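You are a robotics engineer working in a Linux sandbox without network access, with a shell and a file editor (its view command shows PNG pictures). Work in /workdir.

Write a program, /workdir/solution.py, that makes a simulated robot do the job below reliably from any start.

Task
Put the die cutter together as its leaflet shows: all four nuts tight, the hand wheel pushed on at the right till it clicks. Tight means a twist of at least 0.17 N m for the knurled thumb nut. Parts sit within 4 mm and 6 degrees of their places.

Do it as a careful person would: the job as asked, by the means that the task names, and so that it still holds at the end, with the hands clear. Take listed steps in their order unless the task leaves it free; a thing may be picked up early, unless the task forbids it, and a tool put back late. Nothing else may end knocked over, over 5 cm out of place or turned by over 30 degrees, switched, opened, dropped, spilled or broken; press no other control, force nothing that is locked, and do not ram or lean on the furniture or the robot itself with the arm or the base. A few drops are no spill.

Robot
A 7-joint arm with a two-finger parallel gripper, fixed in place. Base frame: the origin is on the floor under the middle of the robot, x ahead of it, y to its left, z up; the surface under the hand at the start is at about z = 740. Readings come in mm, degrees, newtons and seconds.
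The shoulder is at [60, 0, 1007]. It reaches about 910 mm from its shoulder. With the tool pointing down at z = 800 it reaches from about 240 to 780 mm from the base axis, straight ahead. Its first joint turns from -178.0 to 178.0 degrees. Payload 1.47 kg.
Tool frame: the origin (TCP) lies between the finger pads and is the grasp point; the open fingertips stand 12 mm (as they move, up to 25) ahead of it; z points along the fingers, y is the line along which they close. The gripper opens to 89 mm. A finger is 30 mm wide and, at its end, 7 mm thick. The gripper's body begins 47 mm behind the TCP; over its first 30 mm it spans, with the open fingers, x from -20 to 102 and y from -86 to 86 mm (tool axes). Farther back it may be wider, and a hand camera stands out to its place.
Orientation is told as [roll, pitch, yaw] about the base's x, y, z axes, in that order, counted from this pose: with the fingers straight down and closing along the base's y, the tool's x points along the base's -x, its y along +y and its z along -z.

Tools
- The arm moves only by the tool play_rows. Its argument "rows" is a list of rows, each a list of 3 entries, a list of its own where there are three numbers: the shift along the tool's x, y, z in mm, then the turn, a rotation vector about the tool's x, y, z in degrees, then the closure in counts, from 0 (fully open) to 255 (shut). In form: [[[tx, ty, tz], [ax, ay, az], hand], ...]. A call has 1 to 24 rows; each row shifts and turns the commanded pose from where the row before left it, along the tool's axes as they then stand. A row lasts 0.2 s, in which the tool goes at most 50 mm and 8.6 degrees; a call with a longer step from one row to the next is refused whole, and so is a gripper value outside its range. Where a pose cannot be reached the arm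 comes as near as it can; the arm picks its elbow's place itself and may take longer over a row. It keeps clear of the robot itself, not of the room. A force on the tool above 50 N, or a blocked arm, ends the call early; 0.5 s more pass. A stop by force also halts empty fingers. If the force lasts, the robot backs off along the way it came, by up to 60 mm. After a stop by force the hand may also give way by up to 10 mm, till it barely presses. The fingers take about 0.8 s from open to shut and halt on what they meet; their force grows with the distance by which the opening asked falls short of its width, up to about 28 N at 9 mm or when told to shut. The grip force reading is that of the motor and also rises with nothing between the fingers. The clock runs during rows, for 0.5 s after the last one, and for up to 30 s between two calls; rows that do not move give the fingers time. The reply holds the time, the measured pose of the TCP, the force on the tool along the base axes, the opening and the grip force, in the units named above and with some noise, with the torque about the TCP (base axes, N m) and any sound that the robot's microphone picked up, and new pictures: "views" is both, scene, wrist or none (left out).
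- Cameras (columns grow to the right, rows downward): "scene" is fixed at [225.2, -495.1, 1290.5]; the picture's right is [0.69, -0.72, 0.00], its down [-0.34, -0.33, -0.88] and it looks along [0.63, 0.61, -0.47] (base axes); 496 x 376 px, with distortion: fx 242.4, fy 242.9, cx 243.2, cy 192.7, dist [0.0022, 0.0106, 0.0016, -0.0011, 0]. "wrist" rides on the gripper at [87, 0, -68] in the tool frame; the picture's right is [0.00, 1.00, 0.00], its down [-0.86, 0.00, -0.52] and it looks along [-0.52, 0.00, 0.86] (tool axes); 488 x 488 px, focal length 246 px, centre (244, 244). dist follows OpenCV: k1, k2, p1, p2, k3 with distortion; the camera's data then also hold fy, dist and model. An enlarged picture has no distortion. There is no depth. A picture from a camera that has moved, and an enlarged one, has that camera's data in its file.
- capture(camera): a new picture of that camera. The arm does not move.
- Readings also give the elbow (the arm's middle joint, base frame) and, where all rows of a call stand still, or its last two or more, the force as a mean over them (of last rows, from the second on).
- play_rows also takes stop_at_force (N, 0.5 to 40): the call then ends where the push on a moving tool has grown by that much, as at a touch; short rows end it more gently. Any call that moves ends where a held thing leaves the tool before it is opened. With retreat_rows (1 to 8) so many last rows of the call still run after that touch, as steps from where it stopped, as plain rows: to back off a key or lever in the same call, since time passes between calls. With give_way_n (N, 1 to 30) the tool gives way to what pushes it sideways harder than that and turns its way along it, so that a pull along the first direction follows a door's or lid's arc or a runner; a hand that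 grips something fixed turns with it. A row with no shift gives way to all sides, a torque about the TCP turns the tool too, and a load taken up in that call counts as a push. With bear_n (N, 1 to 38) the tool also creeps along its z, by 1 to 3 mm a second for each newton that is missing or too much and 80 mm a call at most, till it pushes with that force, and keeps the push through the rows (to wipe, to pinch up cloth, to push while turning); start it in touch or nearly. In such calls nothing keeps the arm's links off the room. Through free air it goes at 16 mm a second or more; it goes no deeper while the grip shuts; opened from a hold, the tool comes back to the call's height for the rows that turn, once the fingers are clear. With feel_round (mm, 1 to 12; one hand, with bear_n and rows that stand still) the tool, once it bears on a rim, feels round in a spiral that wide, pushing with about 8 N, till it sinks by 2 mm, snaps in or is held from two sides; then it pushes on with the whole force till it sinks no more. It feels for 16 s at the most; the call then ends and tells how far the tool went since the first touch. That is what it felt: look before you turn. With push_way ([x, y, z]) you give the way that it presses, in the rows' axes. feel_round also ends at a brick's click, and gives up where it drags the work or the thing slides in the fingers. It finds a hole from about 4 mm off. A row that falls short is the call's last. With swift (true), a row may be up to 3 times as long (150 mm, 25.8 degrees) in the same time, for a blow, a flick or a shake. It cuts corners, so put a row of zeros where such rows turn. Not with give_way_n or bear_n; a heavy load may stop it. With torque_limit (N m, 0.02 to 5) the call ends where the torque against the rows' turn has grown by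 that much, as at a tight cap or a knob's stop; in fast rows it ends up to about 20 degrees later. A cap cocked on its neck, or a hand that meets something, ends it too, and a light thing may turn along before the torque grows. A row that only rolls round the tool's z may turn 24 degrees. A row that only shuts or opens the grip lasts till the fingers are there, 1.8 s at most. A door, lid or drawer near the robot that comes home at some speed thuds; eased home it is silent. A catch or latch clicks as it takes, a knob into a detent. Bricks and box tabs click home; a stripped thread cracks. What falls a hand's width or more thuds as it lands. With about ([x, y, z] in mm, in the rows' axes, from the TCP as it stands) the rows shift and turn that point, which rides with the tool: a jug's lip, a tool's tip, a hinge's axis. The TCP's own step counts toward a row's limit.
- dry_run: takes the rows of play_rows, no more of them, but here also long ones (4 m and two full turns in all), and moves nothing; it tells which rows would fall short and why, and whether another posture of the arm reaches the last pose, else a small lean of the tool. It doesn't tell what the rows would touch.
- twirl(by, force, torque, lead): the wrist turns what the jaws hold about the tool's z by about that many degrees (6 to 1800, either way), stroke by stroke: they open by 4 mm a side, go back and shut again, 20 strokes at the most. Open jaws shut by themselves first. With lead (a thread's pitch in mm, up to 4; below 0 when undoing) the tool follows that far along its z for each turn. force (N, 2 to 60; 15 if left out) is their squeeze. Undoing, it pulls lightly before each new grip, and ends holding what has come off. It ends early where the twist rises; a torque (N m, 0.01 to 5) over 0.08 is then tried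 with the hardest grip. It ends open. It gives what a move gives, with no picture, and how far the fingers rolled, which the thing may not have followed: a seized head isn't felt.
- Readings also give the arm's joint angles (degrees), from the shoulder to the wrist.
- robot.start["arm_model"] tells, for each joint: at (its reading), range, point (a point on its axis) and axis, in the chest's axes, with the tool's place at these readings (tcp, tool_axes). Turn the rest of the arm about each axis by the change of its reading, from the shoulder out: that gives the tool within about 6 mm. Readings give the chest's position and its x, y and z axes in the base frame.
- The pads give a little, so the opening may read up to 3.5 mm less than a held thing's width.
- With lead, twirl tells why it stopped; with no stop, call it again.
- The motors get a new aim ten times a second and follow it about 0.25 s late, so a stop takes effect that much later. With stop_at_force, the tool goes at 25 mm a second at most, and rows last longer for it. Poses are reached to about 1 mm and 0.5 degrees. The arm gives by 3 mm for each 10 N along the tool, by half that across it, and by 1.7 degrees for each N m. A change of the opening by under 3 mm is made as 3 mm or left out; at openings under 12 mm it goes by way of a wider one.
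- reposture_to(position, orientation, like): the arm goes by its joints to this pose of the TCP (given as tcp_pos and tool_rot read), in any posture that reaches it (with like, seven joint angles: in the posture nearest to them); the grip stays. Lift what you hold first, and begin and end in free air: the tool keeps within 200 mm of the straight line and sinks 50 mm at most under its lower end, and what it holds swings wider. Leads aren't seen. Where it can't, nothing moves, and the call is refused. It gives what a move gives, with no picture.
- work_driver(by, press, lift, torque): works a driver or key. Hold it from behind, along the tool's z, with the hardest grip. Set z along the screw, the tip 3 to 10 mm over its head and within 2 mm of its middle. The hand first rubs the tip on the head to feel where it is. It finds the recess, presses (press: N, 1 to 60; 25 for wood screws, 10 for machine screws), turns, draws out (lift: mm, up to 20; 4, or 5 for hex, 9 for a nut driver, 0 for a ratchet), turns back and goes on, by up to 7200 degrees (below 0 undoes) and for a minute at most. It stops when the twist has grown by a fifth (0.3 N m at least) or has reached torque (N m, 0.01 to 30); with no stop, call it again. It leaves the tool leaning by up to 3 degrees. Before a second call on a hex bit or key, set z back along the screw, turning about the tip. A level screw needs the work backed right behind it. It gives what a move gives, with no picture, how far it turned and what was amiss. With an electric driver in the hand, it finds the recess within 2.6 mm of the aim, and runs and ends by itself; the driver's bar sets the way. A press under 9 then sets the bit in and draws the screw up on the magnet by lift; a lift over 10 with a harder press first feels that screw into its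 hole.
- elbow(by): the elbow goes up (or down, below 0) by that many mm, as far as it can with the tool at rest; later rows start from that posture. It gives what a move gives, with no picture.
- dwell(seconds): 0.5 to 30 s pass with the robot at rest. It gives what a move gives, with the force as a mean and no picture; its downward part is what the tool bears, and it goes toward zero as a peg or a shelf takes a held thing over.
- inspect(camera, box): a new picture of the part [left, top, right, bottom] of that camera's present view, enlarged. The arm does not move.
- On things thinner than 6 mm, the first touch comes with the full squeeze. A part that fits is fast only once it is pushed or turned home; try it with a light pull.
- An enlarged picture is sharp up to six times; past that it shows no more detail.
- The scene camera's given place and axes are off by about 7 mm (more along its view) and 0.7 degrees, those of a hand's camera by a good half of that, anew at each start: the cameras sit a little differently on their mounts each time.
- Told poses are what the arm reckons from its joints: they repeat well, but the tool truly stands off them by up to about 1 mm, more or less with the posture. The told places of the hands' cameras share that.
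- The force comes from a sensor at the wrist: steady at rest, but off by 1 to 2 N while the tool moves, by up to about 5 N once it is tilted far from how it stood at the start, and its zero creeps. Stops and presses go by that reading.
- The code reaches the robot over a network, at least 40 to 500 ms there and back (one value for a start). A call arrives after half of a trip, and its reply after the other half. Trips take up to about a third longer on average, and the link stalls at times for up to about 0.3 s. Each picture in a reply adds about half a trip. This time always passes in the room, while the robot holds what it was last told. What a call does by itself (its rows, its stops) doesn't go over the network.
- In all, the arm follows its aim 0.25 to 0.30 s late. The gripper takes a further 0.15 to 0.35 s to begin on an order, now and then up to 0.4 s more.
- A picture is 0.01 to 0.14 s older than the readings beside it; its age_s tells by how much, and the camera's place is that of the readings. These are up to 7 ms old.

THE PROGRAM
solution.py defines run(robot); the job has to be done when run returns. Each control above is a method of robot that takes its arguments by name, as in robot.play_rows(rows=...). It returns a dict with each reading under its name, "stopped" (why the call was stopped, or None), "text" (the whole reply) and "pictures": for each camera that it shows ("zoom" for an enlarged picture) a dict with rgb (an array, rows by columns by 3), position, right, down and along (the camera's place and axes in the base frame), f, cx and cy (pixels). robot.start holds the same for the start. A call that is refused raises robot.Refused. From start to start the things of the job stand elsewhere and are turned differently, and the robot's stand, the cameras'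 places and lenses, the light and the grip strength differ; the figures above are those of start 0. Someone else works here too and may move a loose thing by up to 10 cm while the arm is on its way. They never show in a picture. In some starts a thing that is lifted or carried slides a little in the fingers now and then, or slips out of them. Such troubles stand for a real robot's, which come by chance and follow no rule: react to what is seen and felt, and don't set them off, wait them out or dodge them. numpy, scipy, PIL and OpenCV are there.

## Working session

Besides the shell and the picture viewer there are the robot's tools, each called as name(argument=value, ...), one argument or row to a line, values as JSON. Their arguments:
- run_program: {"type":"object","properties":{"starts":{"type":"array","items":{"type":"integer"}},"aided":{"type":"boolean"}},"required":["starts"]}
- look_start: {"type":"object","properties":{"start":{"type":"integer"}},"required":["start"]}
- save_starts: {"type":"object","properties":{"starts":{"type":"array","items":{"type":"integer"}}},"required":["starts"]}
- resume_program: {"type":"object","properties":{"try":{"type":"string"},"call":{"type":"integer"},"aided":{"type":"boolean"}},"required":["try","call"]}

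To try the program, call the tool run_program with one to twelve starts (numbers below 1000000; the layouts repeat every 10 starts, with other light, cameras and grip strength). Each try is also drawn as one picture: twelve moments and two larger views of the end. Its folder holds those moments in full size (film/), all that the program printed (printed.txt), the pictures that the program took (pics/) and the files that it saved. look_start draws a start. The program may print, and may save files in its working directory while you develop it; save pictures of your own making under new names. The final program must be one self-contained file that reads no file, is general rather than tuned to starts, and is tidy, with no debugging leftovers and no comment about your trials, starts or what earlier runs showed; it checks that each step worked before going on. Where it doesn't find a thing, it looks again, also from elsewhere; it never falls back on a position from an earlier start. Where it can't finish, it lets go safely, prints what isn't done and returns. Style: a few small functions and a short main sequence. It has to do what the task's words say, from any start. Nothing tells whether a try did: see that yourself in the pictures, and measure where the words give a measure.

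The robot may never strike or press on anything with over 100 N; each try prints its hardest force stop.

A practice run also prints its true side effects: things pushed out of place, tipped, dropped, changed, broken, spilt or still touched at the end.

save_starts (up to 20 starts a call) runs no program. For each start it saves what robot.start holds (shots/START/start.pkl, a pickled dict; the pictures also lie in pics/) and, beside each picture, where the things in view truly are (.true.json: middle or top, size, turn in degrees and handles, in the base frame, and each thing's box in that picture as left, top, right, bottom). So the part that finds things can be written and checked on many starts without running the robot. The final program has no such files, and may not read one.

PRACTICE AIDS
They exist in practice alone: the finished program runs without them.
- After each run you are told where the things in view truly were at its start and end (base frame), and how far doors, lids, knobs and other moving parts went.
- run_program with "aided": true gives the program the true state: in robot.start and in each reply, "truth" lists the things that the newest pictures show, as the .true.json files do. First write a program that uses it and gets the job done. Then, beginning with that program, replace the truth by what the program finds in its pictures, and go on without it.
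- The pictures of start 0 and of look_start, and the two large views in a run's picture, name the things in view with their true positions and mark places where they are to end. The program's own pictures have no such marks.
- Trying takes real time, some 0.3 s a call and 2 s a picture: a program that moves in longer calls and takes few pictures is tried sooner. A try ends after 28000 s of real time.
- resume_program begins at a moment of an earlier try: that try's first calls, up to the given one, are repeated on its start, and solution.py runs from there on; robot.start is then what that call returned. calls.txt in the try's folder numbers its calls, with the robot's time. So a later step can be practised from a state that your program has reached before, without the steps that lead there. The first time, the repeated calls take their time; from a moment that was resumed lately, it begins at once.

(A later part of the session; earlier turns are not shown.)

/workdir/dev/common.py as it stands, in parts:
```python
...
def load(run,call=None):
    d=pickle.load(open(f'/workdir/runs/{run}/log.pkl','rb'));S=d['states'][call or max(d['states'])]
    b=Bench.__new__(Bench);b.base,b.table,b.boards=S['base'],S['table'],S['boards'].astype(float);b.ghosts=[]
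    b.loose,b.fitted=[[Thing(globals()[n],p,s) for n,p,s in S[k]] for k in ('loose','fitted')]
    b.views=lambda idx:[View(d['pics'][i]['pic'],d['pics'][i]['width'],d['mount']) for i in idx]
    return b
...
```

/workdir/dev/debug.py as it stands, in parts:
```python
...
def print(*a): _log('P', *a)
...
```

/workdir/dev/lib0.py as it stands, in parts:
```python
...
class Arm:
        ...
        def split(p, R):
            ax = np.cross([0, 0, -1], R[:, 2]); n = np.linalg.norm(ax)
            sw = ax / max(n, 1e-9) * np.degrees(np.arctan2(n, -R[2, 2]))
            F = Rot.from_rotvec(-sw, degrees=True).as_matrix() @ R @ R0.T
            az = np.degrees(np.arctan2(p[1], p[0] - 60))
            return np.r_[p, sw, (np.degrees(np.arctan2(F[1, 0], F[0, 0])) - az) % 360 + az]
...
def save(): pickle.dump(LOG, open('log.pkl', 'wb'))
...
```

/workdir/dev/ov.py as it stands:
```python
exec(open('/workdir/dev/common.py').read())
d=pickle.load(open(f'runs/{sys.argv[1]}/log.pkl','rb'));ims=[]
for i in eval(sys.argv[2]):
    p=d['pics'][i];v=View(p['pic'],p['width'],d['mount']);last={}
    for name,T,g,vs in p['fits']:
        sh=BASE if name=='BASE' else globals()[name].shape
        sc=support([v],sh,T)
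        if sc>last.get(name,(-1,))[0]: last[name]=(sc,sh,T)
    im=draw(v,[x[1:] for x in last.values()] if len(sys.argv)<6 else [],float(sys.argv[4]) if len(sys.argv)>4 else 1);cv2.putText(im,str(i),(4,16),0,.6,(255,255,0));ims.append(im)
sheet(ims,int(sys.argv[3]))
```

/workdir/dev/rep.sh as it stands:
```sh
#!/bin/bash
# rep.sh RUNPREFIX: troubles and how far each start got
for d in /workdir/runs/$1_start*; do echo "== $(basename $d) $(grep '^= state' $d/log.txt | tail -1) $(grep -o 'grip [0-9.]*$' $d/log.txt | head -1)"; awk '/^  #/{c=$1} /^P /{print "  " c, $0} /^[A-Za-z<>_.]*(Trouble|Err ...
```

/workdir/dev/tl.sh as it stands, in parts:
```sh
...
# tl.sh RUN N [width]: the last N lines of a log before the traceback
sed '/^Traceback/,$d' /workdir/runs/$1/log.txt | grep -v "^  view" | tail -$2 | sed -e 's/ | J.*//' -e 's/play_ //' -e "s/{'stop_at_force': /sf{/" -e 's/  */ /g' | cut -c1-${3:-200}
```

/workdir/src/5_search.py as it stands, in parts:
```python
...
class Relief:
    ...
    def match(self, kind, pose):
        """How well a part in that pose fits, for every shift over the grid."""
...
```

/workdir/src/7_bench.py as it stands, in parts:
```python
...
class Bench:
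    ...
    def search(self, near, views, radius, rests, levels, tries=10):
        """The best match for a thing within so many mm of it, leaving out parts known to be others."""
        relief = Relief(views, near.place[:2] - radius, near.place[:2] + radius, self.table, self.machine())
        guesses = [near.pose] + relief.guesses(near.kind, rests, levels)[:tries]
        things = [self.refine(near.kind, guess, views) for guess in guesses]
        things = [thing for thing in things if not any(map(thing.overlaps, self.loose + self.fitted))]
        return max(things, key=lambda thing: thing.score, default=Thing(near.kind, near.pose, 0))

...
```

run_program(
  starts=[20,21,22,23,25,27,28,29],
)

```text
start 20: the program ran to its end; ended at 1870 s after 813 calls; force stops 0; side effects: none; picture: runs/017_start20/film.png
truly, at the start (base frame, mm): tall bearing block middle [717.0, 44.0, 763.0], turned 137.0 degrees; tall bearing block middle [707.0, -41.0, 763.0], turned -48.0 degrees; short bearing block middle [582.0, 503.0, 758.0], turned 83.0 degrees; short bearing block middle [391.0, 95.0, 758.0], turned -34.0 degrees; bearing cap middle [641.0, 382.0, 754.0], turned 143.0 degrees; bearing cap middle [342.0, 358.0, 746.0], turned -148.0 degrees; cutting plate middle [701.0, 204.0, 759.0], turned -89.0 degrees; top bridge middle [748.0, 298.0, 761.0], turned -175.0 degrees; black drive roller middle [667.0, -180.0, 762.0], turned -1.0 degrees; steel top roller middle [732.0, -174.0, 762.0], turned -1.0 degrees; hand wheel middle [595.0, -182.0, 775.0], turned -73.0 degrees; knurled thumb nut middle [398.0, 3.0, 747.0], turned -134.0 degrees; knurled thumb nut middle [421.0, -127.0, 747.0], turned -94.0 degrees; knurled thumb nut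 middle [525.0, -202.0, 755.0], turned 89.0 degrees; knurled thumb nut middle [462.0, -156.0, 747.0], turned -12.0 degrees; snap button middle [518.0, -420.0, 752.0], turned 90.0 degrees
truly, at the end (base frame, mm): tall bearing block middle [566.0, -10.0, 775.0], turned 90.0 degrees; tall bearing block middle [565.0, 72.0, 775.0], turned -90.0 degrees; short bearing block middle [566.0, 72.0, 816.0], turned -90.0 degrees; short bearing block middle [565.0, -11.0, 816.0], turned -90.0 degrees; bearing cap middle [565.0, 70.0, 841.0], turned 90.0 degrees; bearing cap middle [565.0, -11.0, 841.0], turned 90.0 degrees; cutting plate middle [565.0, 30.0, 809.0], turned -90.0 degrees; top bridge middle [565.0, 31.0, 860.0], turned -90.0 degrees; hand wheel middle [566.0, -35.0, 792.0], turned 0.0 degrees; knurled thumb nut middle [592.0, 71.0, 859.0], turned -95.0 degrees; knurled thumb nut middle [538.0, -11.0, 859.0], turned -127.0 degrees; knurled thumb nut middle [538.0, 71.0, 859.0], turned 92.0 degrees; knurled thumb nut middle [592.0, -11.0, 859.0], turned -21.0 degrees; narrow parts board middle [632.0, -182.0, 745.0], turned -91.0 degrees; wide parts board middle [640.0, 278.0, 748.0], turned -89.0 degrees

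start 21: the program ran to its end; ended at 1007 s after 647 calls; force stops 0; side effects: none; picture: runs/017_start21/film.png
truly, at the start (base frame, mm): tall bearing block middle [405.0, -161.0, 763.0], turned -78.0 degrees; tall bearing block middle [371.0, 166.0, 763.0], turned 120.0 degrees; short bearing block middle [775.0, -53.0, 758.0], turned -158.0 degrees; short bearing block middle [571.0, 298.0, 766.0], turned 37.0 degrees; bearing cap middle [766.0, 39.0, 746.0], turned 144.0 degrees; bearing cap middle [669.0, 397.0, 752.0], turned 30.0 degrees; cutting plate middle [735.0, 170.0, 759.0], turned -90.0 degrees; top bridge middle [828.0, 307.0, 760.0], turned -21.0 degrees; black drive roller middle [720.0, -219.0, 762.0], turned -6.0 degrees; steel top roller middle [785.0, -219.0, 762.0], turned -6.0 degrees; hand wheel middle [648.0, -214.0, 775.0], turned -79.0 degrees; knurled thumb nut middle [492.0, -33.0, 747.0], turned 43.0 degrees; knurled thumb nut middle [442.0, -232.0, 747.0], turned 128.0 degrees; knurled thumb nut middle [454.0, -310.0, 747.0], turned -55.0 degrees; knurled thumb nut middle [552.0, -286.0, 755.0], turned 152.0 degrees
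truly, at the end (base frame, mm): tall bearing block middle [614.0, -61.0, 775.0], turned -90.0 degrees; tall bearing block middle [614.0, 22.0, 775.0], turned 90.0 degrees; short bearing block middle [615.0, 21.0, 816.0], turned 90.0 degrees; short bearing block middle [615.0, -61.0, 816.0], turned 90.0 degrees; bearing cap middle [614.0, 21.0, 841.0], turned 90.0 degrees; bearing cap middle [615.0, -61.0, 841.0], turned 90.0 degrees; cutting plate middle [616.0, -20.0, 809.0], turned -90.0 degrees; top bridge middle [828.0, 307.0, 760.0], turned -21.0 degrees; black drive roller middle [614.0, -28.0, 792.0], turned 0.0 degrees; steel top roller middle [615.0, -20.0, 829.0], turned 0.0 degrees; hand wheel middle [648.0, -214.0, 775.0], turned -78.0 degrees; knurled thumb nut middle [492.0, -33.0, 747.0], turned 43.0 degrees; knurled thumb nut middle [442.0, -232.0, 747.0], turned 128.0 degrees; knurled thumb nut middle [454.0, -310.0, 747.0], turned -55.0 degrees; knurled thumb nut middle [552.0, -286.0, 755.0], turned 152.0 degrees; wide parts board middle [675.0, 245.0, 748.0], turned -90.0 degrees
ve
    raise Trouble("the arm did not get where it was sent")
<run_path>.Trouble: the arm did not get where it was sent

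start 22: the program ran to its end; ended at 2188 s after 957 calls; force stops 0; side effects: none; picture: runs/017_start22/film.png
truly, at the start (base frame, mm): tall bearing block middle [487.0, -1.0, 763.0], turned 15.0 degrees; tall bearing block middle [650.0, -8.0, 753.0], turned -84.0 degrees; short bearing block middle [613.0, 530.0, 758.0], turned -94.0 degrees; short bearing block middle [630.0, 185.0, 751.0], turned -90.0 degrees; bearing cap middle [739.0, 94.0, 746.0], turned -170.0 degrees; bearing cap middle [464.0, 119.0, 746.0], turned -48.0 degrees; cutting plate middle [729.0, 271.0, 759.0], turned -90.0 degrees; top bridge middle [780.0, 379.0, 761.0], turned -147.0 degrees; black drive roller middle [709.0, -122.0, 762.0], turned 0.0 degrees; steel top roller middle [774.0, -115.0, 762.0], turned 0.0 degrees; hand wheel middle [637.0, -125.0, 775.0], turned -72.0 degrees; knurled thumb nut middle [545.0, -21.0, 747.0], turned 147.0 degrees; knurled thumb nut middle [484.0, -136.0, 747.0], turned 165.0 degrees; knurled thumb nut middle [447.0, -200.0, 747.0], turned -172.0 degrees; knurled thumb nut middle [529.0, -249.0, 747.0], turned -1.0 degrees
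truly, at the end (base frame, mm): tall bearing block middle [615.0, 39.0, 775.0], turned -90.0 degrees; short bearing block middle [615.0, 121.0, 816.0], turned -90.0 degrees; short bearing block middle [615.0, 40.0, 816.0], turned -90.0 degrees; bearing cap middle [616.0, 40.0, 841.0], turned -90.0 degrees; cutting plate middle [615.0, 80.0, 809.0], turned -90.0 degrees; top bridge middle [614.0, 80.0, 860.0], turned -90.0 degrees; hand wheel middle [615.0, 14.0, 792.0], turned 1.0 degrees; knurled thumb nut middle [642.0, 121.0, 859.0], turned -136.0 degrees; knurled thumb nut middle [642.0, 39.0, 859.0], turned 163.0 degrees; knurled thumb nut middle [588.0, 121.0, 859.0], turned -139.0 degrees; knurled thumb nut middle [588.0, 39.0, 859.0], turned 2.0 degrees; narrow parts board middle [674.0, -125.0, 745.0], turned -90.0 degrees

start 23: the program ran to its end; ended at 2244 s after 1027 calls; force stops 0; side effects: none; picture: runs/017_start23/film.png
truly, at the start (base frame, mm): tall bearing block middle [436.0, -32.0, 763.0], turned 100.0 degrees; tall bearing block middle [478.0, 161.0, 763.0], turned 103.0 degrees; short bearing block middle [547.0, 364.0, 766.0], turned 112.0 degrees; short bearing block middle [461.0, 481.0, 758.0], turned 3.0 degrees; bearing cap middle [661.0, 373.0, 754.0], turned 106.0 degrees; bearing cap middle [701.0, 188.0, 751.0], turned -159.0 degrees; cutting plate middle [735.0, 270.0, 759.0], turned -90.0 degrees; top bridge middle [815.0, 367.0, 761.0], turned -14.0 degrees; black drive roller middle [717.0, -168.0, 762.0], turned -8.0 degrees; steel top roller middle [782.0, -170.0, 762.0], turned -8.0 degrees; hand wheel middle [645.0, -160.0, 775.0], turned -81.0 degrees; knurled thumb nut middle [586.0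, -87.0, 755.0], turned 82.0 degrees; knurled thumb nut middle [566.0, -131.0, 755.0], turned 137.0 degrees; knurled thumb nut middle [413.0, -101.0, 747.0], turned 106.0 degrees; knurled thumb nut middle [545.0, -240.0, 750.0], turned 4.0 degrees; narrow parts board middle [682.0, -165.0, 745.0], turned -98.0 degrees
truly, at the end (base frame, mm): tall bearing block middle [615.0, 121.0, 775.0], turned 90.0 degrees; short bearing block middle [615.0, 39.0, 816.0], turned 90.0 degrees; short bearing block middle [615.0, 121.0, 816.0], turned -90.0 degrees; cutting plate middle [615.0, 80.0, 809.0], turned -90.0 degrees; top bridge middle [615.0, 80.0, 860.0], turned -90.0 degrees; knurled thumb nut middle [588.0, 39.0, 859.0], turned 61.0 degrees; knurled thumb nut middle [642.0, 121.0, 859.0], turned 145.0 degrees; knurled thumb nut middle [642.0, 39.0, 859.0], turned 92.0 degrees; knurled thumb nut middle [588.0, 121.0, 859.0], turned 107.0 degrees; narrow parts board middle [682.0, -165.0, 745.0], turned -98.0 degrees

start 25: the program ran to its end; ended at 2082 s after 797 calls; force stops 0; side effects: none; picture: runs/017_start25/film.png
truly, at the start (base frame, mm): tall bearing block middle [560.0, 256.0, 771.0], turned -97.0 degrees; tall bearing block middle [663.0, 80.0, 747.0], turned -93.0 degrees; short bearing block middle [411.0, 58.0, 758.0], turned -71.0 degrees; short bearing block middle [344.0, 120.0, 758.0], turned 177.0 degrees; bearing cap middle [603.0, 328.0, 754.0], turned -167.0 degrees; bearing cap middle [501.0, 367.0, 754.0], turned 113.0 degrees; cutting plate middle [677.0, 168.0, 759.0], turned -93.0 degrees; top bridge middle [698.0, 280.0, 761.0], turned 28.0 degrees; black drive roller middle [674.0, -243.0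, 762.0], turned 1.0 degrees; steel top roller middle [739.0, -234.0, 762.0], turned 1.0 degrees; hand wheel middle [602.0, -247.0, 775.0], turned -71.0 degrees; knurled thumb nut middle [516.0, -214.0, 755.0], turned 5.0 degrees; knurled thumb nut middle [383.0, -224.0, 747.0], turned 61.0 degrees; knurled thumb nut middle [544.0, -287.0, 755.0], turned 149.0 degrees; knurled thumb nut middle [314.0, -202.0, 747.0], turned -5.0 degrees; wide parts board middle [622.0, 246.0, 748.0], turned -93.0 degrees
truly, at the end (base frame, mm): tall bearing block middle [565.0, 22.0, 775.0], turned -90.0 degrees; tall bearing block middle [565.0, -61.0, 775.0], turned 90.0 degrees; short bearing block middle [565.0, -61.0, 816.0], turned -90.0 degrees; short bearing block middle [564.0, 21.0, 816.0], turned 90.0 degrees; bearing cap middle [564.0, 22.0, 841.0], turned 90.0 degrees; bearing cap middle [565.0, -61.0, 841.0], turned 90.0 degrees; cutting plate middle [565.0, -19.0, 809.0], turned -90.0 degrees; top bridge middle [565.0, -19.0, 860.0], turned 90.0 degrees; hand wheel middle [565.0, -86.0, 792.0], turned 0.0 degrees; knurled thumb nut middle [538.0, 21.0, 859.0], turned 11.0 degrees; knurled thumb nut middle [538.0, -61.0, 859.0], turned 25.0 degrees; knurled thumb nut middle [592.0, 21.0, 859.0], turned 161.0 degrees; knurled thumb nut middle [592.0, -61.0, 859.0], turned -53.0 degrees; wide parts board middle [622.0, 246.0, 748.0], turned -93.0 degrees; narrow parts board middle [638.0, -246.0, 745.0], turned -89.0 degrees

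start 27: the program ran to its end; ended at 1299 s after 828 calls; force stops 0; side effects: none; picture: runs/017_start27/film.png
truly, at the start (base frame, mm): tall bearing block middle [409.0, 130.0, 763.0], turned -56.0 degrees; tall bearing block middle [493.0, -133.0, 763.0], turned 56.0 degrees; short bearing block middle [769.0, -12.0, 758.0], turned -80.0 degrees; short bearing block middle [384.0, 304.0, 758.0], turned -28.0 degrees; bearing cap middle [602.0, 362.0, 754.0], turned -71.0 degrees; bearing cap middle [490.0, 140.0, 746.0], turned 145.0 degrees; cutting plate middle [752.0, 178.0, 759.0], turned -87.0 degrees; top bridge middle [812.0, 324.0, 761.0], turned -144.0 degrees; black drive roller middle [704.0, -268.0, 762.0], turned 0.0 degrees; steel top roller middle [770.0, -261.0, 762.0], turned 0.0 degrees; hand wheel middle [633.0, -270.0, 775.0], turned -73.0 degrees; knurled thumb nut middle [495.0, -29.0, 747.0], turned 94.0 degrees; knurled thumb nut middle [363.0, -131.0, 747.0], turned 128.0 degrees; knurled thumb nut middle [424.0, -166.0, 747.0], turned 138.0 degrees; knurled thumb nut middle [508.0, -287.0, 747.0], turned -71.0 degrees; cream round bead middle [487.0, 631.0, 757.0], turned -90.0 degrees
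truly, at the end (base frame, mm): tall bearing block middle [614.0, -61.0, 775.0], turned 90.0 degrees; tall bearing block middle [614.0, 22.0, 775.0], turned 90.0 degrees; short bearing block middle [615.0, 21.0, 816.0], turned -90.0 degrees; short bearing block middle [615.0, -62.0, 816.0], turned -90.0 degrees; bearing cap middle [602.0, 362.0, 754.0], turned -71.0 degrees; bearing cap middle [490.0, 140.0, 746.0], turned 145.0 degrees; cutting plate middle [615.0, -20.0, 809.0], turned -90.0 degrees; top bridge middle [812.0, 324.0, 761.0], turned -144.0 degrees; black drive roller middle [614.0, -28.0, 792.0], turned 0.0 degrees; steel top roller middle [615.0, -19.0, 829.0], turned 180.0 degrees; hand wheel middle [632.0, -270.0, 775.0], turned -73.0 degrees; knurled thumb nut middle [495.0, -29.0, 747.0], turned 94.0 degrees; knurled thumb nut middle [363.0, -131.0, 747.0], turned 128.0 degrees; knurled thumb nut middle [424.0, -166.0, 747.0], turned 138.0 degrees; knurled thumb nut middle [508.0, -287.0, 747.0], turned -71.0 degrees; wide parts board middle [688.0, 249.0, 748.0], turned -87.0 degrees
ve
    raise Trouble("the arm did not get where it was sent")
<run_path>.Trouble: the arm did not get where it was sent

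start 28: the program ran to its end; ended at 954 s after 602 calls; force stops 0; side effects: none; picture: runs/017_start28/film.png
truly, at the start (base frame, mm): tall bearing block middle [445.0, 262.0, 763.0], turned -161.0 degrees; tall bearing block middle [745.0, 25.0, 763.0], turned -10.0 degrees; short bearing block middle [514.0, 353.0, 766.0], turned -164.0 degrees; short bearing block middle [666.0, 106.0, 758.0], turned 159.0 degrees; bearing cap middle [726.0, 449.0, 754.0], turned 143.0 degrees; bearing cap middle [604.0, 505.0, 746.0], turned 67.0 degrees; cutting plate middle [695.0, 244.0, 759.0], turned -88.0 degrees; top bridge middle [784.0, 347.0, 759.0], turned -87.0 degrees; black drive roller middle [659.0, -172.0, 762.0], turned 0.0 degrees; steel top roller middle [724.0, -165.0, 762.0], turned 0.0 degrees; hand wheel middle [587.0, -175.0, 775.0], turned -72.0 degrees; knurled thumb nut middle [463.0, 21.0, 747.0], turned 90.0 degrees; knurled thumb nut middle [502.0, -102.0, 755.0], turned -82.0 degrees; knurled thumb nut middle [376.0, -104.0, 747.0], turned -90.0 degrees; knurled thumb nut middle [441.0, -218.0, 747.0], turned -148.0 degrees
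truly, at the end (base frame, mm): tall bearing block middle [565.0, 71.0, 775.0], turned 90.0 degrees; short bearing block middle [566.0, 71.0, 816.0], turned 90.0 degrees; short bearing block middle [566.0, -10.0, 816.0], turned 90.0 degrees; bearing cap middle [565.0, 71.0, 841.0], turned 90.0 degrees; bearing cap middle [565.0, -11.0, 841.0], turned 90.0 degrees; cutting plate middle [565.0, 30.0, 809.0], turned -90.0 degrees; top bridge middle [390.0, 242.0, 753.0], turned -121.0 degrees; black drive roller middle [565.0, 23.0, 792.0], turned 0.0 degrees; steel top roller middle [566.0, 31.0, 829.0], turned -180.0 degrees; hand wheel middle [587.0, -175.0, 775.0], turned -72.0 degrees; knurled thumb nut middle [463.0, 21.0, 747.0], turned 90.0 degrees; knurled thumb nut middle [502.0, -102.0, 755.0], turned -82.0 degrees; knurled thumb nut middle [376.0, -104.0, 747.0], turned -90.0 degrees; knurled thumb nut middle [441.0, -218.0, 747.0], turned -148.0 degrees; wide parts board middle [632.0, 317.0, 748.0], turned -88.0 degrees; die cutter leaflet middle [894.0, 30.0, 873.0], turned -90.0 degrees
ve
    raise Trouble("the arm did not get where it was sent")
<run_path>.Trouble: the arm did not get where it was sent

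start 29: the program ran to its end; ended at 1330 s after 911 calls; force stops 0; side effects: none; picture: runs/017_start29/film.png
truly, at the start (base frame, mm): tall bearing block middle [706.0, 149.0, 763.0], turned 83.0 degrees; tall bearing block middle [680.0, 23.0, 763.0], turned 175.0 degrees; short bearing block middle [619.0, 182.0, 764.0], turned -22.0 degrees; short bearing block middle [445.0, 179.0, 758.0], turned 11.0 degrees; bearing cap middle [651.0, 424.0, 754.0], turned -172.0 degrees; bearing cap middle [749.0, 372.0, 754.0], turned 138.0 degrees; cutting plate middle [684.0, 267.0, 759.0], turned -90.0 degrees; top bridge middle [605.0, 548.0, 753.0], turned -56.0 degrees; black drive roller middle [673.0, -124.0, 762.0], turned -1.0 degrees; steel top roller middle [738.0, -118.0, 762.0], turned -1.0 degrees; hand wheel middle [601.0, -126.0, 775.0], turned -73.0 degrees; knurled thumb nut middle [362.0, 4.0, 747.0], turned 79.0 degrees; knurled thumb nut middle [532.0, -103.0, 755.0], turned 89.0 degrees; knurled thumb nut middle [465.0, -83.0, 747.0], turned 120.0 degrees; knurled thumb nut middle [448.0, -129.0, 747.0], turned -24.0 degrees; wide parts board middle [624.0, 342.0, 748.0], turned -90.0 degrees
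truly, at the end (base frame, mm): tall bearing block middle [565.0, 122.0, 775.0], turned 90.0 degrees; tall bearing block middle [565.0, 39.0, 775.0], turned 90.0 degrees; short bearing block middle [565.0, 39.0, 816.0], turned -90.0 degrees; short bearing block middle [565.0, 122.0, 816.0], turned -90.0 degrees; bearing cap middle [565.0, 121.0, 841.0], turned -90.0 degrees; bearing cap middle [566.0, 39.0, 841.0], turned -90.0 degrees; cutting plate middle [565.0, 80.0, 809.0], turned -90.0 degrees; top bridge middle [605.0, 548.0, 753.0], turned -56.0 degrees; black drive roller middle [565.0, 73.0, 792.0], turned 0.0 degrees; steel top roller middle [565.0, 81.0, 829.0], turned -180.0 degrees; hand wheel middle [600.0, -126.0, 775.0], turned -73.0 degrees; knurled thumb nut middle [362.0, 4.0, 747.0], turned 79.0 degrees; knurled thumb nut middle [531.0, -103.0, 755.0], turned 89.0 degrees; knurled thumb nut middle [465.0, -83.0, 747.0], turned 120.0 degrees; knurled thumb nut middle [448.0, -129.0, 747.0], turned -24.0 degrees; wide parts board middle [624.0, 342.0, 748.0], turned -89.0 degrees
ve
    raise Trouble("the arm did not get where it was sent")
<run_path>.Trouble: the arm did not get where it was sent
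```

```bash
cd /workdir; sort -k2 -n tmp/mem.log | tail -1; dev/rep.sh $(ls runs | tail -1 | cut -c1-3)
```

```text
10:39:16 1707 10.77
== 017_start20 = state 812 15 grip 28.6
== 017_start21 = state 647 9 grip 27.7
  #475 P Trying again: the cap is no longer where it was.
  #587 P Trying again: the arm did not get where it was sent.
  END <run_path>.Trouble: the arm did not get where it was sent
== 017_start22 = state 956 15 grip 27.8
== 017_start23 = state 1026 15 grip 28.2
  #411 P Trying again: the fingers missed the cap.
  #564 P Trying again: the fingers missed the bridge.
== 017_start25 = state 796 15 grip 27.2
== 017_start27 = state 828 7 grip 27.8
  #97 P Trying again: the tall block slipped out of the fingers.
  #223 P Trying again: the tall block slipped out of the fingers.
  #458 P Trying again: the short block slipped out of the fingers.
  #576 P Trying again: the short block slipped out of the fingers.
  #767 P Trying again: the arm did not get where it was sent.
  END <run_path>.Trouble: the arm did not get where it was sent
== 017_start28 = state 602 9 grip 27.8
  #538 P Trying again: the fingers missed the bridge.
  END <run_path>.Trouble: the arm did not get where it was sent
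== 017_start29 = state 911 9 grip 28.0
  #255 P Trying again: the short block slipped out of the fingers.
  #372 P Trying again: the short block slipped out of the fingers.
  #740 P Trying again: the cap slipped out of the fingers.
  #850 P Trying again: the arm did not get where it was sent.
  END <run_path>.Trouble: the arm did not get where it was sent
```

```bash
cd /workdir && cat > dev/at.sh <<'EOF'
#!/bin/bash
# at.sh RUN FROM TO [width]: log lines between two calls
awk -v a=$2 -v b=$3 '/^  #/{c=substr($1,2)+0} c>=a && c<=b' /workdir/runs/$1/log.txt | grep -v -E "^  view|TEXT|^> (search|stock)|^      |^  File|^    |^Trace" | sed -e 's/play_ //' -e "s/{'stop_at_force': /sf{/" -e 's/  */ /g' -e 's/, /,/g' -e 's/\[ /[/g' -e 's/ cpu[0-9]*//' -e 's/STOP stopped in/STOP/' | cut -c1-${4:-190}
EOF
chmod +x dev/at.sh; dev/at.sh 017_start21 584 588; dev/at.sh 017_start21 645 647; echo; dev/at.sh 017_start27 763 768;  dev/at.sh 017_start27 827 828; echo; dev/at.sh 017_start28 600 602; echo;  dev/at.sh 017_start29 847 851; dev/at.sh 017_start29 910 911; python - <<'EOF'
import pickle
s=pickle.load(open('shots/0/start.pkl','rb'));print([j['range'] for j in s['arm_model']['joints']] if 'joints' in s['arm_model'] else s['arm_model'])
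EOF
```

```text
 #584 t925 12 [586.8,-24.9,905.0] [0.4,0.3,-141.4] F [-0.3,-0.5,-0.1] w 88.7 | J [114,-40,-103,107,-42,68,-13]
 #585 t926 1 [586.6,-25.1,905.1] [0.4,0.3,-141.5] F [-0.5,-0.5,-0.4] w 88.7 | J [114,-40,-103,107,-42,68,-13]
> likeness sits cap 0.75 [0.4 -0.4 0.3 -0.2 0.1 -0.1]
> sits ( cap [0. -41. 101. 0. 0. 0.] 2.80) => True
= state 586 9
 #587 t930 9 [689.2,266.2,904.1] [0.2,-0.3,160.0] F [-0.6,-0.6,-0.2] w 88.7 | J [176,-69,-103,50,-66,94,64]
! locate TROUBLE the arm did not get where it was sent
P Trying again: the arm did not get where it was sent.
 #588 t932 7 [647.9,12.5,905.0] [-0.3,0.2,132.9] F [-0.9,-0.2,-0.4] w 88.7 | J [128,-62,-96,89,-62,85,82]
 #645 t1005 1 [691.7,206.0,950.4] [-0.2,0.2,107.8] F [-1.0,-0.5,-0.1] w 88.7 | J [169,-58,-114,56,-52,91,110]
 #647 t1007 4 [642.7,312.5,950.7] [-0.3,-0.3,118.3] F [-1.2,-0.8,-0.1] w 88.7 | J [175,-69,-91,56,-72,100,115]
= state 647 9
<run_path>.Trouble: the arm did not get where it was sent


 #764 t1220 13 [583.8,12.6,904.2] [0.3,0.3,-137.1] F [-0.5,0.6,0.6] w 88.8 | J [116,-45,-98,107,-48,72,-10]
 #765 t1221 1 [584.1,12.8,904.4] [0.2,0.3,-137.3] F [-0.5,0.5,0.7] w 88.8 | J [116,-45,-98,107,-48,72,-9]
> likeness sits steel roller 0.90 [0.4 0.2 -0.2 0.8 -0. -0.4]
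> sits ( steel roller [0. 0. 89.5 0. 0. 0. ] 2.80) => True
= state 766 7
 #767 t1224 10 [605.1,360.3,904.4] [-0.4,-0.1,175.0] F [-0.2,0.6,0.4] w 88.8 | J [175,-74,-89,66,-75,97,67]
! locate TROUBLE the arm did not get where it was sent
P Trying again: the arm did not get where it was sent.
 #768 t1227 8 [645.4,52.8,907.0] [-0.2,0.3,137.3] F [-0.3,0.2,0.4] w 88.8 | J [133,-73,-84,88,-74,96,85]
 #828 t1299 4 [643.9,309.7,950.3] [0.1,0.0,117.8] F [-0.5,0.2,0.9] w 88.8 | J [176,-71,-89,56,-74,102,115]
= state 828 7
<run_path>.Trouble: the arm did not get where it was sent


 #600 t952 1 [692.0,203.4,951.3] [-0.3,-0.2,107.8] F [-0.2,-0.5,0.2] w 88.8 | J [174,-50,-132,57,-35,84,105]
 #602 t954 4 [642.7,309.5,951.0] [0.1,0.2,118.1] F [-0.7,-0.3,0.2] w 88.8 | J [175,-68,-93,56,-70,100,114]
= state 602 9
<run_path>.Trouble: the arm did not get where it was sent


 #847 t1255 12 [530.4,68.1,904.9] [0.1,-0.1,-130.8] F [-0.9,-1.2,0.2] w 88.4 | J [117,-18,-105,121,-22,56,-25]
 #848 t1256 1 [530.3,68.4,904.7] [0.0,-0.1,-131.0] F [-0.3,-1.0,-0.3] w 88.8 | J [117,-18,-105,121,-21,56,-25]
> likeness sits cap 0.72 [0.2 -0. -0.6 0.1 0.2 -0.5]
> sits ( cap [0. -41. 101. 0. 0. 0.] 2.80) => True
= state 849 9
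 #850 t1259 12 [530.6,406.6,903.6] [0.2,-0.2,-168.2] F [-0.3,-1.0,-0.3] w 88.4 | J [176,-70,-92,77,-70,93,61]
! locate TROUBLE the arm did not get where it was sent
P Trying again: the arm did not get where it was sent.
 #851 t1262 8 [591.2,115.8,904.9] [-0.2,-0.1,144.0] F [0.4,-1.1,-0.4] w 88.8 | J [131,-67,-86,100,-67,89,88]
 #911 t1330 4 [643.9,311.2,950.5] [0.0,0.0,118.0] F [0.1,-1.0,-0.5] w 88.8 | J [176,-69,-92,56,-71,100,114]
= state 911 9
<run_path>.Trouble: the arm did not get where it was sent

{'at': [57.9, -18.26, -36.1, 120.64, -11.15, 74.48, -154.1], 'range': [[-175.0, 175.0], [-116.0, 118.0], [-175.0, 175.0], [-3.0, 181.0], [-175.0, 175.0], [-95.0, 178.0], [-175.0, 175.0]], 'point': [[60.0, 0.0, 0.0], [60.0, 0.0, 0.0], [11.2, -77.8, 278.2], [58.8, -60.1, 291.5], [379.8, 81.2, 273.7], [379.8, 81.2, 273.7], [448.2, 114.6, 176.9]], 'axis': [[0.0, 0.0, 1.0], [-0.8472, 0.5313, 0.0], [-0.1665, -0.2654, 0.9496], [-0.3872, 0.9033, 0.1846], [0.8651, 0.4252, -0.2661], [-0.4416, 0.8972, -0.0019], [0.0022, -0.001, -1.0]], 'slides': [False, False, False, False, False, False, False], 'tcp': [448.6, 114.5, 27.1], 'tool_axes': [[-1.0, -0.0053, -0.0022], [-0.0053, 1.0, -0.001], [0.0022, -0.001, -1.0]]}
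```

```bash
cd /workdir && cat > dev/jt.py <<'EOF'
import re,sys,numpy as np
out=[];last=None
for l in open(f'/workdir/runs/{sys.argv[1]}/log.txt'):
    m=re.match(r'  #(\d+) t\d+ (\w+) .*?\[([-\d., ]+)\] \[([-\d., ]+)\] F.*\| J \[(.*)\]',l)
    if m:
        p=eval(m[3]);J=eval(m[5]);az=np.degrees(np.arctan2(p[1],p[0]-60));d=round(J[0]-az)
        if last is None or abs(d-last)>int(sys.argv[2]): out.append(f'#{m[1]} r{np.hypot(p[0]-60,p[1]):.0f} z{p[2]:.0f} d{d} J2 {J[1]} J3 {J[2]}');last=d
print('; '.join(out))
EOF
python dev/jt.py 017_start21 20; echo; python dev/jt.py 017_start25 25
```

```text
#1 r395 z1000 d-8 J2 -16 J3 7; #13 r350 z952 d-30 J2 -25 J3 28; #31 r519 z951 d-9 J2 10 J3 10; #40 r664 z950 d14 J2 45 J3 -26; #82 r386 z906 d-16 J2 -12 J3 16; #99 r555 z944 d6 J2 18 J3 -7; #138 r382 z945 d28 J2 -17 J3 -26; #201 r694 z905 d7 J2 56 J3 -18; #268 r430 z904 d-16 J2 -3 J3 16; #287 r556 z938 d10 J2 18 J3 -11; #478 r591 z908 d31 J2 32 J3 -40; #497 r350 z950 d4 J2 -23 J3 -4; #518 r519 z950 d28 J2 12 J3 -30; #548 r386 z904 d61 J2 -22 J3 -58; #566 r558 z912 d127 J2 -37 J3 -113; #587 r683 z904 d153 J2 -69 J3 -103; #588 r588 z905 d127 J2 -62 J3 -96; #596 r350 z951 d80 J2 -60 J3 -61; #611 r351 z950 d55 J2 -35 J3 -48; #614 r520 z950 d114 J2 -55 J3 -86; #632 r665 z950 d153 J2 -55 J3 -122

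#1 r394 z1000 d-5 J2 -16 J3 5; #16 r350 z950 d-39 J2 -28 J3 36; #31 r521 z951 d-10 J2 11 J3 10; #64 r510 z945 d24 J2 10 J3 -26; #139 r410 z904 d-11 J2 -7 J3 11; #176 r443 z918 d-59 J2 -3 J3 58; #195 r509 z945 d-29 J2 10 J3 31; #375 r695 z904 d2 J2 54 J3 -4; #455 r542 z905 d-33 J2 21 J3 38; #470 r510 z911 d-6 J2 11 J3 6; #595 r393 z908 d25 J2 -12 J3 -25; #747 r479 z881 d-3 J2 8 J3 3
```

```bash
cd /workdir && dev/at.sh 017_start23 405 411 | sed 's/| J.*//'; dev/at.sh 017_start23 401 402 | grep plan; echo; dev/at.sh 017_start23 548 564 | sed 's/| J.*//' | grep -v -E " 1 \[" ; echo; dev/at.sh 017_start28 522 538 | sed 's/| J.*//' | grep -v -E " 1 \["; echo; dev/at.sh 017_start21 466 475 | grep -E "^[>!]"
```

```text
 #405 t608 3 [701.6,186.3,825.9] [-2.9,-7.8,111.0] F [0.2,-0.1,0.1] w 27.4 
 #406 t610 1 [701.7,186.0,825.4] [-3.0,-7.8,111.0] F [0.4,0.3,0.4] w 27.4 
> likeness take cap 0.91 
 #408 t613 13 sf{8} [700.5,183.4,774.7] [-2.9,-7.8,111.0] F [0.4,0.2,0.2] w 27.4 
 #409 t614 1 [700.5,183.4,774.9] [-3.0,-7.8,111.0] F [0.4,0.1,0.2] w 0.0 
 #410 t616 2 [700.5,183.4,774.9] [-3.0,-7.8,111.0] F [0.4,0.1,0.5] w 0.0 
 #411 t617 1 [700.5,183.4,774.9] [-3.0,-7.8,111.0] F [0.4,0.4,0.2] w 27.0 
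! take TROUBLE the fingers missed the cap
P Trying again: the fingers missed the cap.

 #549 t834 10 [673.7,328.3,908.9] [0.2,0.3,160.6] F [0.7,0.2,0.6] w 88.9 
 #552 t838 13 [672.5,328.9,908.1] [0.1,0.2,-108.9] F [1.0,0.3,-0.1] w 88.9 
> locate ( bridge) => (bridge[814.3 367.8 760.4 6.9 2.2 75.8]s0.80 (v118 v119))
> plan_fitting ( bridge[814.3 367.8 760.4 6.9 2.2 75.8]s0.80 [614.7 80.4 860.5 0. 0. 0.1]) => None
> plan_transfer ( bridge[814.3 367.8 760.4 6.9 2.2 75.8]s0.80) => (grip(w50 b4.9 [0. 23.9 17.8 -180. -60. -90. ]) [814.3 367.8 760.4 6.9 2.2 75.8] [390. 130. 753.5 0. 0. 150. ])
 #557 t847 14 [794.5,376.3,911.5] [3.6,52.8,168.8] F [2.4,-1.0,2.8] w 62.7 
 #558 t848 2 [794.1,376.0,835.6] [3.5,53.2,168.7] F [2.8,-0.7,3.2] w 62.7 
> likeness take bridge 0.74 
 #561 t853 13 sf{8} [793.1,374.3,785.1] [4.4,52.9,169.3] F [2.7,-0.7,2.7] w 62.7 
 #563 t856 2 [793.5,374.8,785.2] [4.2,52.5,169.2] F [2.8,-0.7,2.9] w 0.0 
! take TROUBLE the fingers missed the bridge
P Trying again: the fingers missed the bridge.

 #526 t852 12 [317.6,172.6,906.7] [0.1,0.3,-107.2] F [0.3,-0.1,0.6] w 88.3 
> locate ( bridge) => (bridge[359.7 159.9 753.6 0.1 -0.1 150.2]s0.81 (v101 v102))
> plan_fitting ( bridge[359.7 159.9 753.6 0.1 -0.1 150.2]s0.81 [566. 30.6 860.5 0. -0. 0.1]) => (grip(w12 b10.7 [0. -0. 27.7 180. 0. -0. ]) [359.7 159.9 753.6 -0.1 0.1 -29.8] None)
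 #531 t861 14 [360.2,161.5,911.6] [0.3,-0.1,150.5] F [-0.2,0.0,0.2] w 25.6 
 #532 t862 2 [359.0,160.2,833.8] [0.3,0.1,150.1] F [-0.4,-0.4,0.3] w 25.6 
> likeness take bridge 0.90 
 #535 t868 13 sf{8} [359.7,159.8,783.2] [0.2,0.2,150.1] F [0.0,-0.4,0.5] w 25.6 
 #537 t870 2 [359.7,159.9,783.3] [0.1,0.2,150.1] F [0.1,-0.3,0.3] w 0.0 
! take TROUBLE the fingers missed the bridge
P Trying again: the fingers missed the bridge.

> locate ( cap) => (cap[388.6 219.6 746.3 2.6 -0.1 119.7]s0.96 (v92 v93))
> plan_fitting ( cap[388.6 219.6 746.3 2.6 -0.1 119.7]s0.96 [615.3 -61. 841. 0. -0. 0.1]) => (grip(w14 b9.5 [0. -0. 21.5 180. 0. -0. ]) [388.6 219.6 746.3 2.6 -0.1 119.7] None)
> likeness take cap 0.00 
! take TROUBLE the cap is no longer where it was
```

```bash
cd /workdir && for x in "27 97" "27 223" "27 458" "27 576" "29 255" "29 372" "29 740"; do set -- $x; echo "== $x"; dev/at.sh 017_start$1 $(($2-6)) $2 | sed 's/| J.*//' | grep -E "^> take|^ #" | tail -5 | sed -e 's/^> take (\(.*\)(v[0-9]* v[0-9]*)\(.*\]) \).*/TAKE \1\2/' -e 's/the held thing left.*one//' | cut -c1-130; dev/at.sh 017_start$1 $2 $(($2+90)) | grep "^> locate" | head -1; done; grep -h "^> slide" runs/017_*/log.txt | awk '{print}' | python -c "
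import sys,re
import numpy as np
n=0
for l in sys.stdin:
    v=np.array(re.search(r'\[(.*)\]',l)[1].split(),float);s=float(re.search(r' s(\d\.\d+)',l)[1]);n+=1
    if abs(v).max()>1.6 or s<0.55: print(l.strip())
print(n)"
```

```text
== 27 97
 #94 t148 1 [408.0,129.0,800.3] [0.0,-0.2,-146.2] F [0.0,-0.3,0.1] w 14.1 
 #95 t149 2 [408.0,129.0,800.3] [-0.1,-0.2,-146.2] F [0.1,0.2,0.3] w 14.1 
 #96 t151 7 sf{20} [408.5,129.6,831.5] [-0.1,-0.1,-146.2] F [0.2,-0.2,-0.9] w 14.1 
TAKE  tall block[409.2 129.2 763.1 -0. 0.1 34. ]s0.90  grip(w14 b9.0 [0. -0. 38. 180. 0. -0.]) [409.2 129.2 763.1 -0. 0.1 34. ]) 
 #97 t153 6 [407.8,129.7,932.7] [-0.1,-0.1,-146.3] F [0.4,-0.3,0.0] w 0.0 STOP row 6:  heard: thud 
> locate ( tall block) => (tall block[493.6 -133.6 763.5 0.1 -0.1 146.2]s0.91 (v51 v52))
== 27 223
 #218 t352 1 [353.5,18.3,812.9] [0.5,-30.2,125.0] F [0.0,-0.3,-0.3] w 88.8 
 #220 t356 13 sf{8} [353.8,18.0,762.7] [0.0,-30.3,125.8] F [0.3,-0.5,0.0] w 88.8 
 #221 t358 1 [353.7,18.0,762.9] [0.0,-30.3,125.8] F [0.4,-0.5,0.2] w 76.0 
 #222 t359 2 [353.7,18.0,762.9] [0.0,-30.3,125.9] F [0.6,-0.8,0.1] w 76.0 
 #223 t361 7 sf{20} [354.0,17.5,793.9] [-0.1,-30.2,125.3] F [0.6,-0.2,-0.2] w 58.8 STOP row 7:  
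> locate ( tall block) => (tall block[348. 22.2 746.9 89.9 0.4 35.9]s0.85 (v83 v84))
== 27 458
 #453 t728 1 [764.1,-12.2,838.8] [0.4,15.1,-170.0] F [-0.4,0.1,0.1] w 27.3 
 #455 t731 13 sf{8} [763.9,-12.5,789.6] [-0.1,14.8,-170.1] F [-0.4,0.4,0.3] w 27.3 
 #456 t732 1 [763.9,-12.7,789.6] [-0.1,14.8,-170.1] F [-0.8,0.5,0.5] w 14.1 
 #457 t734 2 [763.9,-12.7,789.6] [-0.1,14.8,-170.1] F [-0.6,0.5,0.5] w 14.1 
 #458 t735 6 sf{20} [764.7,-11.8,815.6] [-0.1,14.8,-170.1] F [0.1,0.1,0.1] w 0.0 STOP row 6:  
> locate ( short block) => (short block[769.6 -11.4 759.8 -0.1 -0. 10. ]s0.86 (v133 v134))
== 27 576
 #572 t922 13 sf{8} [369.1,30.3,791.2] [0.2,-0.6,-179.9] F [0.0,0.3,0.6] w 26.9 
 #573 t923 1 [369.5,31.0,792.2] [-0.2,-0.2,-179.9] F [-0.1,-0.1,0.9] w 26.9 
 #574 t925 1 [369.4,30.9,792.3] [-0.2,-0.2,-179.9] F [-0.8,0.4,1.8] w 14.1 
 #575 t926 2 [369.5,30.9,792.3] [-0.2,-0.1,-179.9] F [-0.1,0.2,0.8] w 14.1 
 #576 t927 6 sf{20} [369.6,30.8,812.8] [0.2,-0.5,-179.8] F [0.0,-0.1,0.8] w 0.0 STOP row 5:  
> locate ( short block) => (short block[370.4 30.5 759.1 -0.2 0.2 0.2]s0.87 (v162 v163))
== 29 255
 #252 t369 6 sf{20} [444.5,180.0,822.7] [-0.5,-0.2,-79.1] F [-0.7,-0.6,-0.4] w 14.1 
TAKE  short block[444.8 178.2 759.2 0.1 0. 101. ]s0.92  grip(w14 b9.0 [0. -0. 33.5 180. 0. -0. ]) [444.8 178.2 759.2 0.1 0. 101. ]
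 #253 t371 6 [443.9,178.7,935.7] [-0.5,-0.2,-79.2] F [-0.8,-0.7,-0.6] w 14.1 
 #254 t374 14 [564.9,120.9,937.0] [0.2,0.6,179.9] F [-0.9,-0.5,0.1] w 14.1 
 #255 t375 1 [565.0,121.1,934.4] [0.2,0.6,-180.0] F [-0.7,-0.5,0.3] w 0.0 STOP row 1:  heard: thud 
> locate ( short block) => (short block[525.5 177.5 753.5 84.6 -1.5 166.1]s0.84 (v79 v80))
== 29 372
 #369 t545 2 [359.3,181.1,793.3] [0.0,-0.2,179.4] F [-1.5,-1.0,1.6] w 14.1 
 #370 t547 6 sf{20} [360.8,180.9,821.9] [0.0,-0.2,179.3] F [-1.0,-0.4,-0.5] w 14.1 
TAKE  short block[360. 180.4 759. 0. 0.1 -0.5]s0.87  grip(w14 b9.0 [0. -0. 33.5 180. 0. -0. ]) [360. 180.4 759. 0. 0.1 -0.5]) 
 #371 t548 6 [359.5,179.9,936.5] [0.1,-0.3,179.3] F [-0.9,-0.9,-0.3] w 14.1 
 #372 t550 11 [484.0,145.2,936.2] [0.0,-0.5,179.8] F [-0.9,-0.8,0.4] w 0.0 STOP row 7:  heard: thud 
> locate ( short block) => (short block[461.8 135. 754.3 84.3 -8.1 34.9]s0.87 (v108 v109))
== 29 740
 #737 t1098 2 [359.3,170.7,767.9] [1.7,-0.1,179.7] F [-0.4,-0.8,-0.3] w 14.1 
 #738 t1100 6 sf{20} [360.1,170.4,796.4] [1.7,-0.1,179.7] F [-0.5,-0.7,-0.8] w 14.1 
TAKE  cap[359.6 168.9 746. -2.6 -0.1 -0.1]s0.92  grip(w14 b9.5 [0. -0. 21.5 180. 0. -0. ]) [359.6 168.9 746. -2.6 -0.1 -0.1]) 
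 #739 t1102 6 [359.3,169.6,912.4] [1.6,0.1,179.7] F [-0.6,-0.8,-1.1] w 14.1 
 #740 t1104 13 [457.5,108.5,912.3] [1.0,-0.1,179.7] F [-0.7,-0.4,-0.2] w 0.0 STOP row 7:  heard: thud 
> locate ( cap) => (cap[430.8 131.2 746.1 -1.2 0. -2.4]s0.96 (v179 v180))
> slide cap [ 0.8  0.3 -1.  -0.  -2.2 -0. ] s0.90 grip 27.8
> slide nut [-1.6  0.3  0.8  0.   0.6  0. ] s0.53 grip 27.9
> slide nut [-0.9  0.3  0.7  0.   1.7  0. ] s0.72 grip 28.4
> slide drive roller [ 0.4 -0.3  1.   0.  -1.7  0. ] s0.88 grip 28.2
> slide nut [-1.2 -0.3  0.8 -0.   1.3  0. ] s0.48 grip 27.7
> slide cutting plate [-0.1  0.4 -8.  -0.   2.1  0. ] s0.83 grip 27.6
> slide short block [ 0.5 -0.2 -0.9 -0.  -4.   0. ] s0.82 grip 27.5
126
```

```bash
cd /workdir && f=$(grep -l "slide cutting plate \[.*-8\. " runs/017_*/log.txt); echo $f; grep -B4 -A12 "slide cutting plate \[.*-8\. " $f | sed 's/| J.*//' | cut -c1-150 | grep -v "^> line_up"; n=$(grep -B4 "slide cutting plate \[.*-8\. " $f | grep view | awk '{print $2}' | tail -1); r=$(basename $(dirname $f)); python dev/ov.py $r "[$n]" 1 1; cp tmp/m.png tmp/m2.png; n=$(grep -c "^  view" runs/017_start23/log.txt); python dev/ov.py 017_start23 "[$n-2,$n-1]" 2 1; python -c "
from PIL import Image;import numpy as np
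Image.fromarray(np.hstack([np.array(Image.open('tmp/m2.png')),np.array(Image.open('tmp/m.png'))])).save('tmp/m.png')"; grep -h -E "likeness sits" runs/017_*/log.txt | sed 's/> likeness sits //' | python -c "
import sys,re,collections,numpy as np
D=collections.defaultdict(list)
for l in sys.stdin:
    m=re.match(r'(.*) (\d\.\d+) \[(.*)\]',l);v=np.array(m[3].split(),float);D[m[1]].append((float(m[2]),round(np.linalg.norm(v[:3]),1),round(np.linalg.norm(v[3:]),1)))
for k,v in D.items():
    g=np.array([x for x in v if x[0]>.45]);print(k,len(g),g[:,0].min(),g[:,1:].max(0),'absent:',[x[0] for x in v if x[0]<=.45])"; grep -h -o "heard: [a-z, ]*" runs/017_*/log.txt | sort | uniq -c
```

```text
runs/017_start27/log.txt
  #423 t682 play_ 1  [613.7, -19.9, 896.4] [-0.3, 4.2, -179.9] F [-0.3, -0.3, -0.5] w 58.0  
  #424 t683 play_ 1  [613.6, -19.8, 896.4] [-0.4, 4.2, -179.9] F [0.0, 0.2, -0.4] w 58.0  
  view 104
> see_load () => [ -0.6   0.3  24.4 179.8  -6.1   0.1] cpu0
> slide cutting plate [-0.1  0.4 -8.  -0.   2.1  0. ] s0.83 grip 27.6
  #426 t685 play_ 1  [613.6, -19.8, 896.4] [-0.4, 4.2, -179.9] F [-0.1, 0.3, -0.6] w 58.0  
  view 105
  #428 t686 play_ 1  [612.5, -19.4, 893.0] [-0.2, 5.6, -179.9] F [-0.1, 0.3, -0.4] w 58.0  
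  #429 t688 play_ 8 {'stop_at_force': 4} [613.2, -20.6, 886.5] [-0.2, 6.3, -179.9] F [0.2, -0.1, -0.3] w 58.0  
  #430 t692 play_ 13 {'stop_at_force': 12} [612.8, -20.9, 837.5] [-0.2, 6.2, -179.9] F [0.0, 0.3, -0.2] w 58.0  
  #431 t693 play_ 5 {'stop_at_force': 6} [613.2, -19.5, 833.5] [-0.1, 6.1, -179.8] F [0.2, 0.5, 0.9] w 58.0  
> sink ( [ 613.8  -20.   833.7 -179.8   -6.1    0.1]) => True cpu0
  #432 t694 play_ 1  [613.1, -19.5, 833.5] [-0.1, 6.1, 179.6] F [-0.1, 0.2, -0.1] w 65.5  
  #433 t696 play_ 2  [613.1, -19.6, 833.4] [-0.1, 6.1, 179.6] F [0.0, 0.1, -0.1] w 65.5  
  #434 t697 play_ 5  [613.6, -19.9, 873.4] [-0.2, 6.1, 179.6] F [-0.1, 0.3, 0.2] w 65.5  
> lower_on ( [ 0.   0.  69.3  0.   0.   0. ]) => None cpu0
tall block 16 0.83 [1.4 0.8] absent: [0.26, 0.24]
drive roller 8 0.8 [1.3 1.5] absent: []
cutting plate 8 0.86 [1.  0.7] absent: []
short block 16 0.79 [1.2 0.7] absent: [0.06, 0.06, 0.04, 0.06]
steel roller 8 0.79 [1.8 0.9] absent: []
cap 14 0.72 [0.8 1.3] absent: [0.0, 0.0, 0.0, 0.0]
bridge 4 0.78 [0.6 0.4] absent: [0.16, 0.18, 0.22, 0.13]
nut 32 0.59 [1.3 1.6] absent: []
hand wheel 4 0.74 [1.2 0.9] absent: []
      6 heard: snap 
      4 heard: thud 
```

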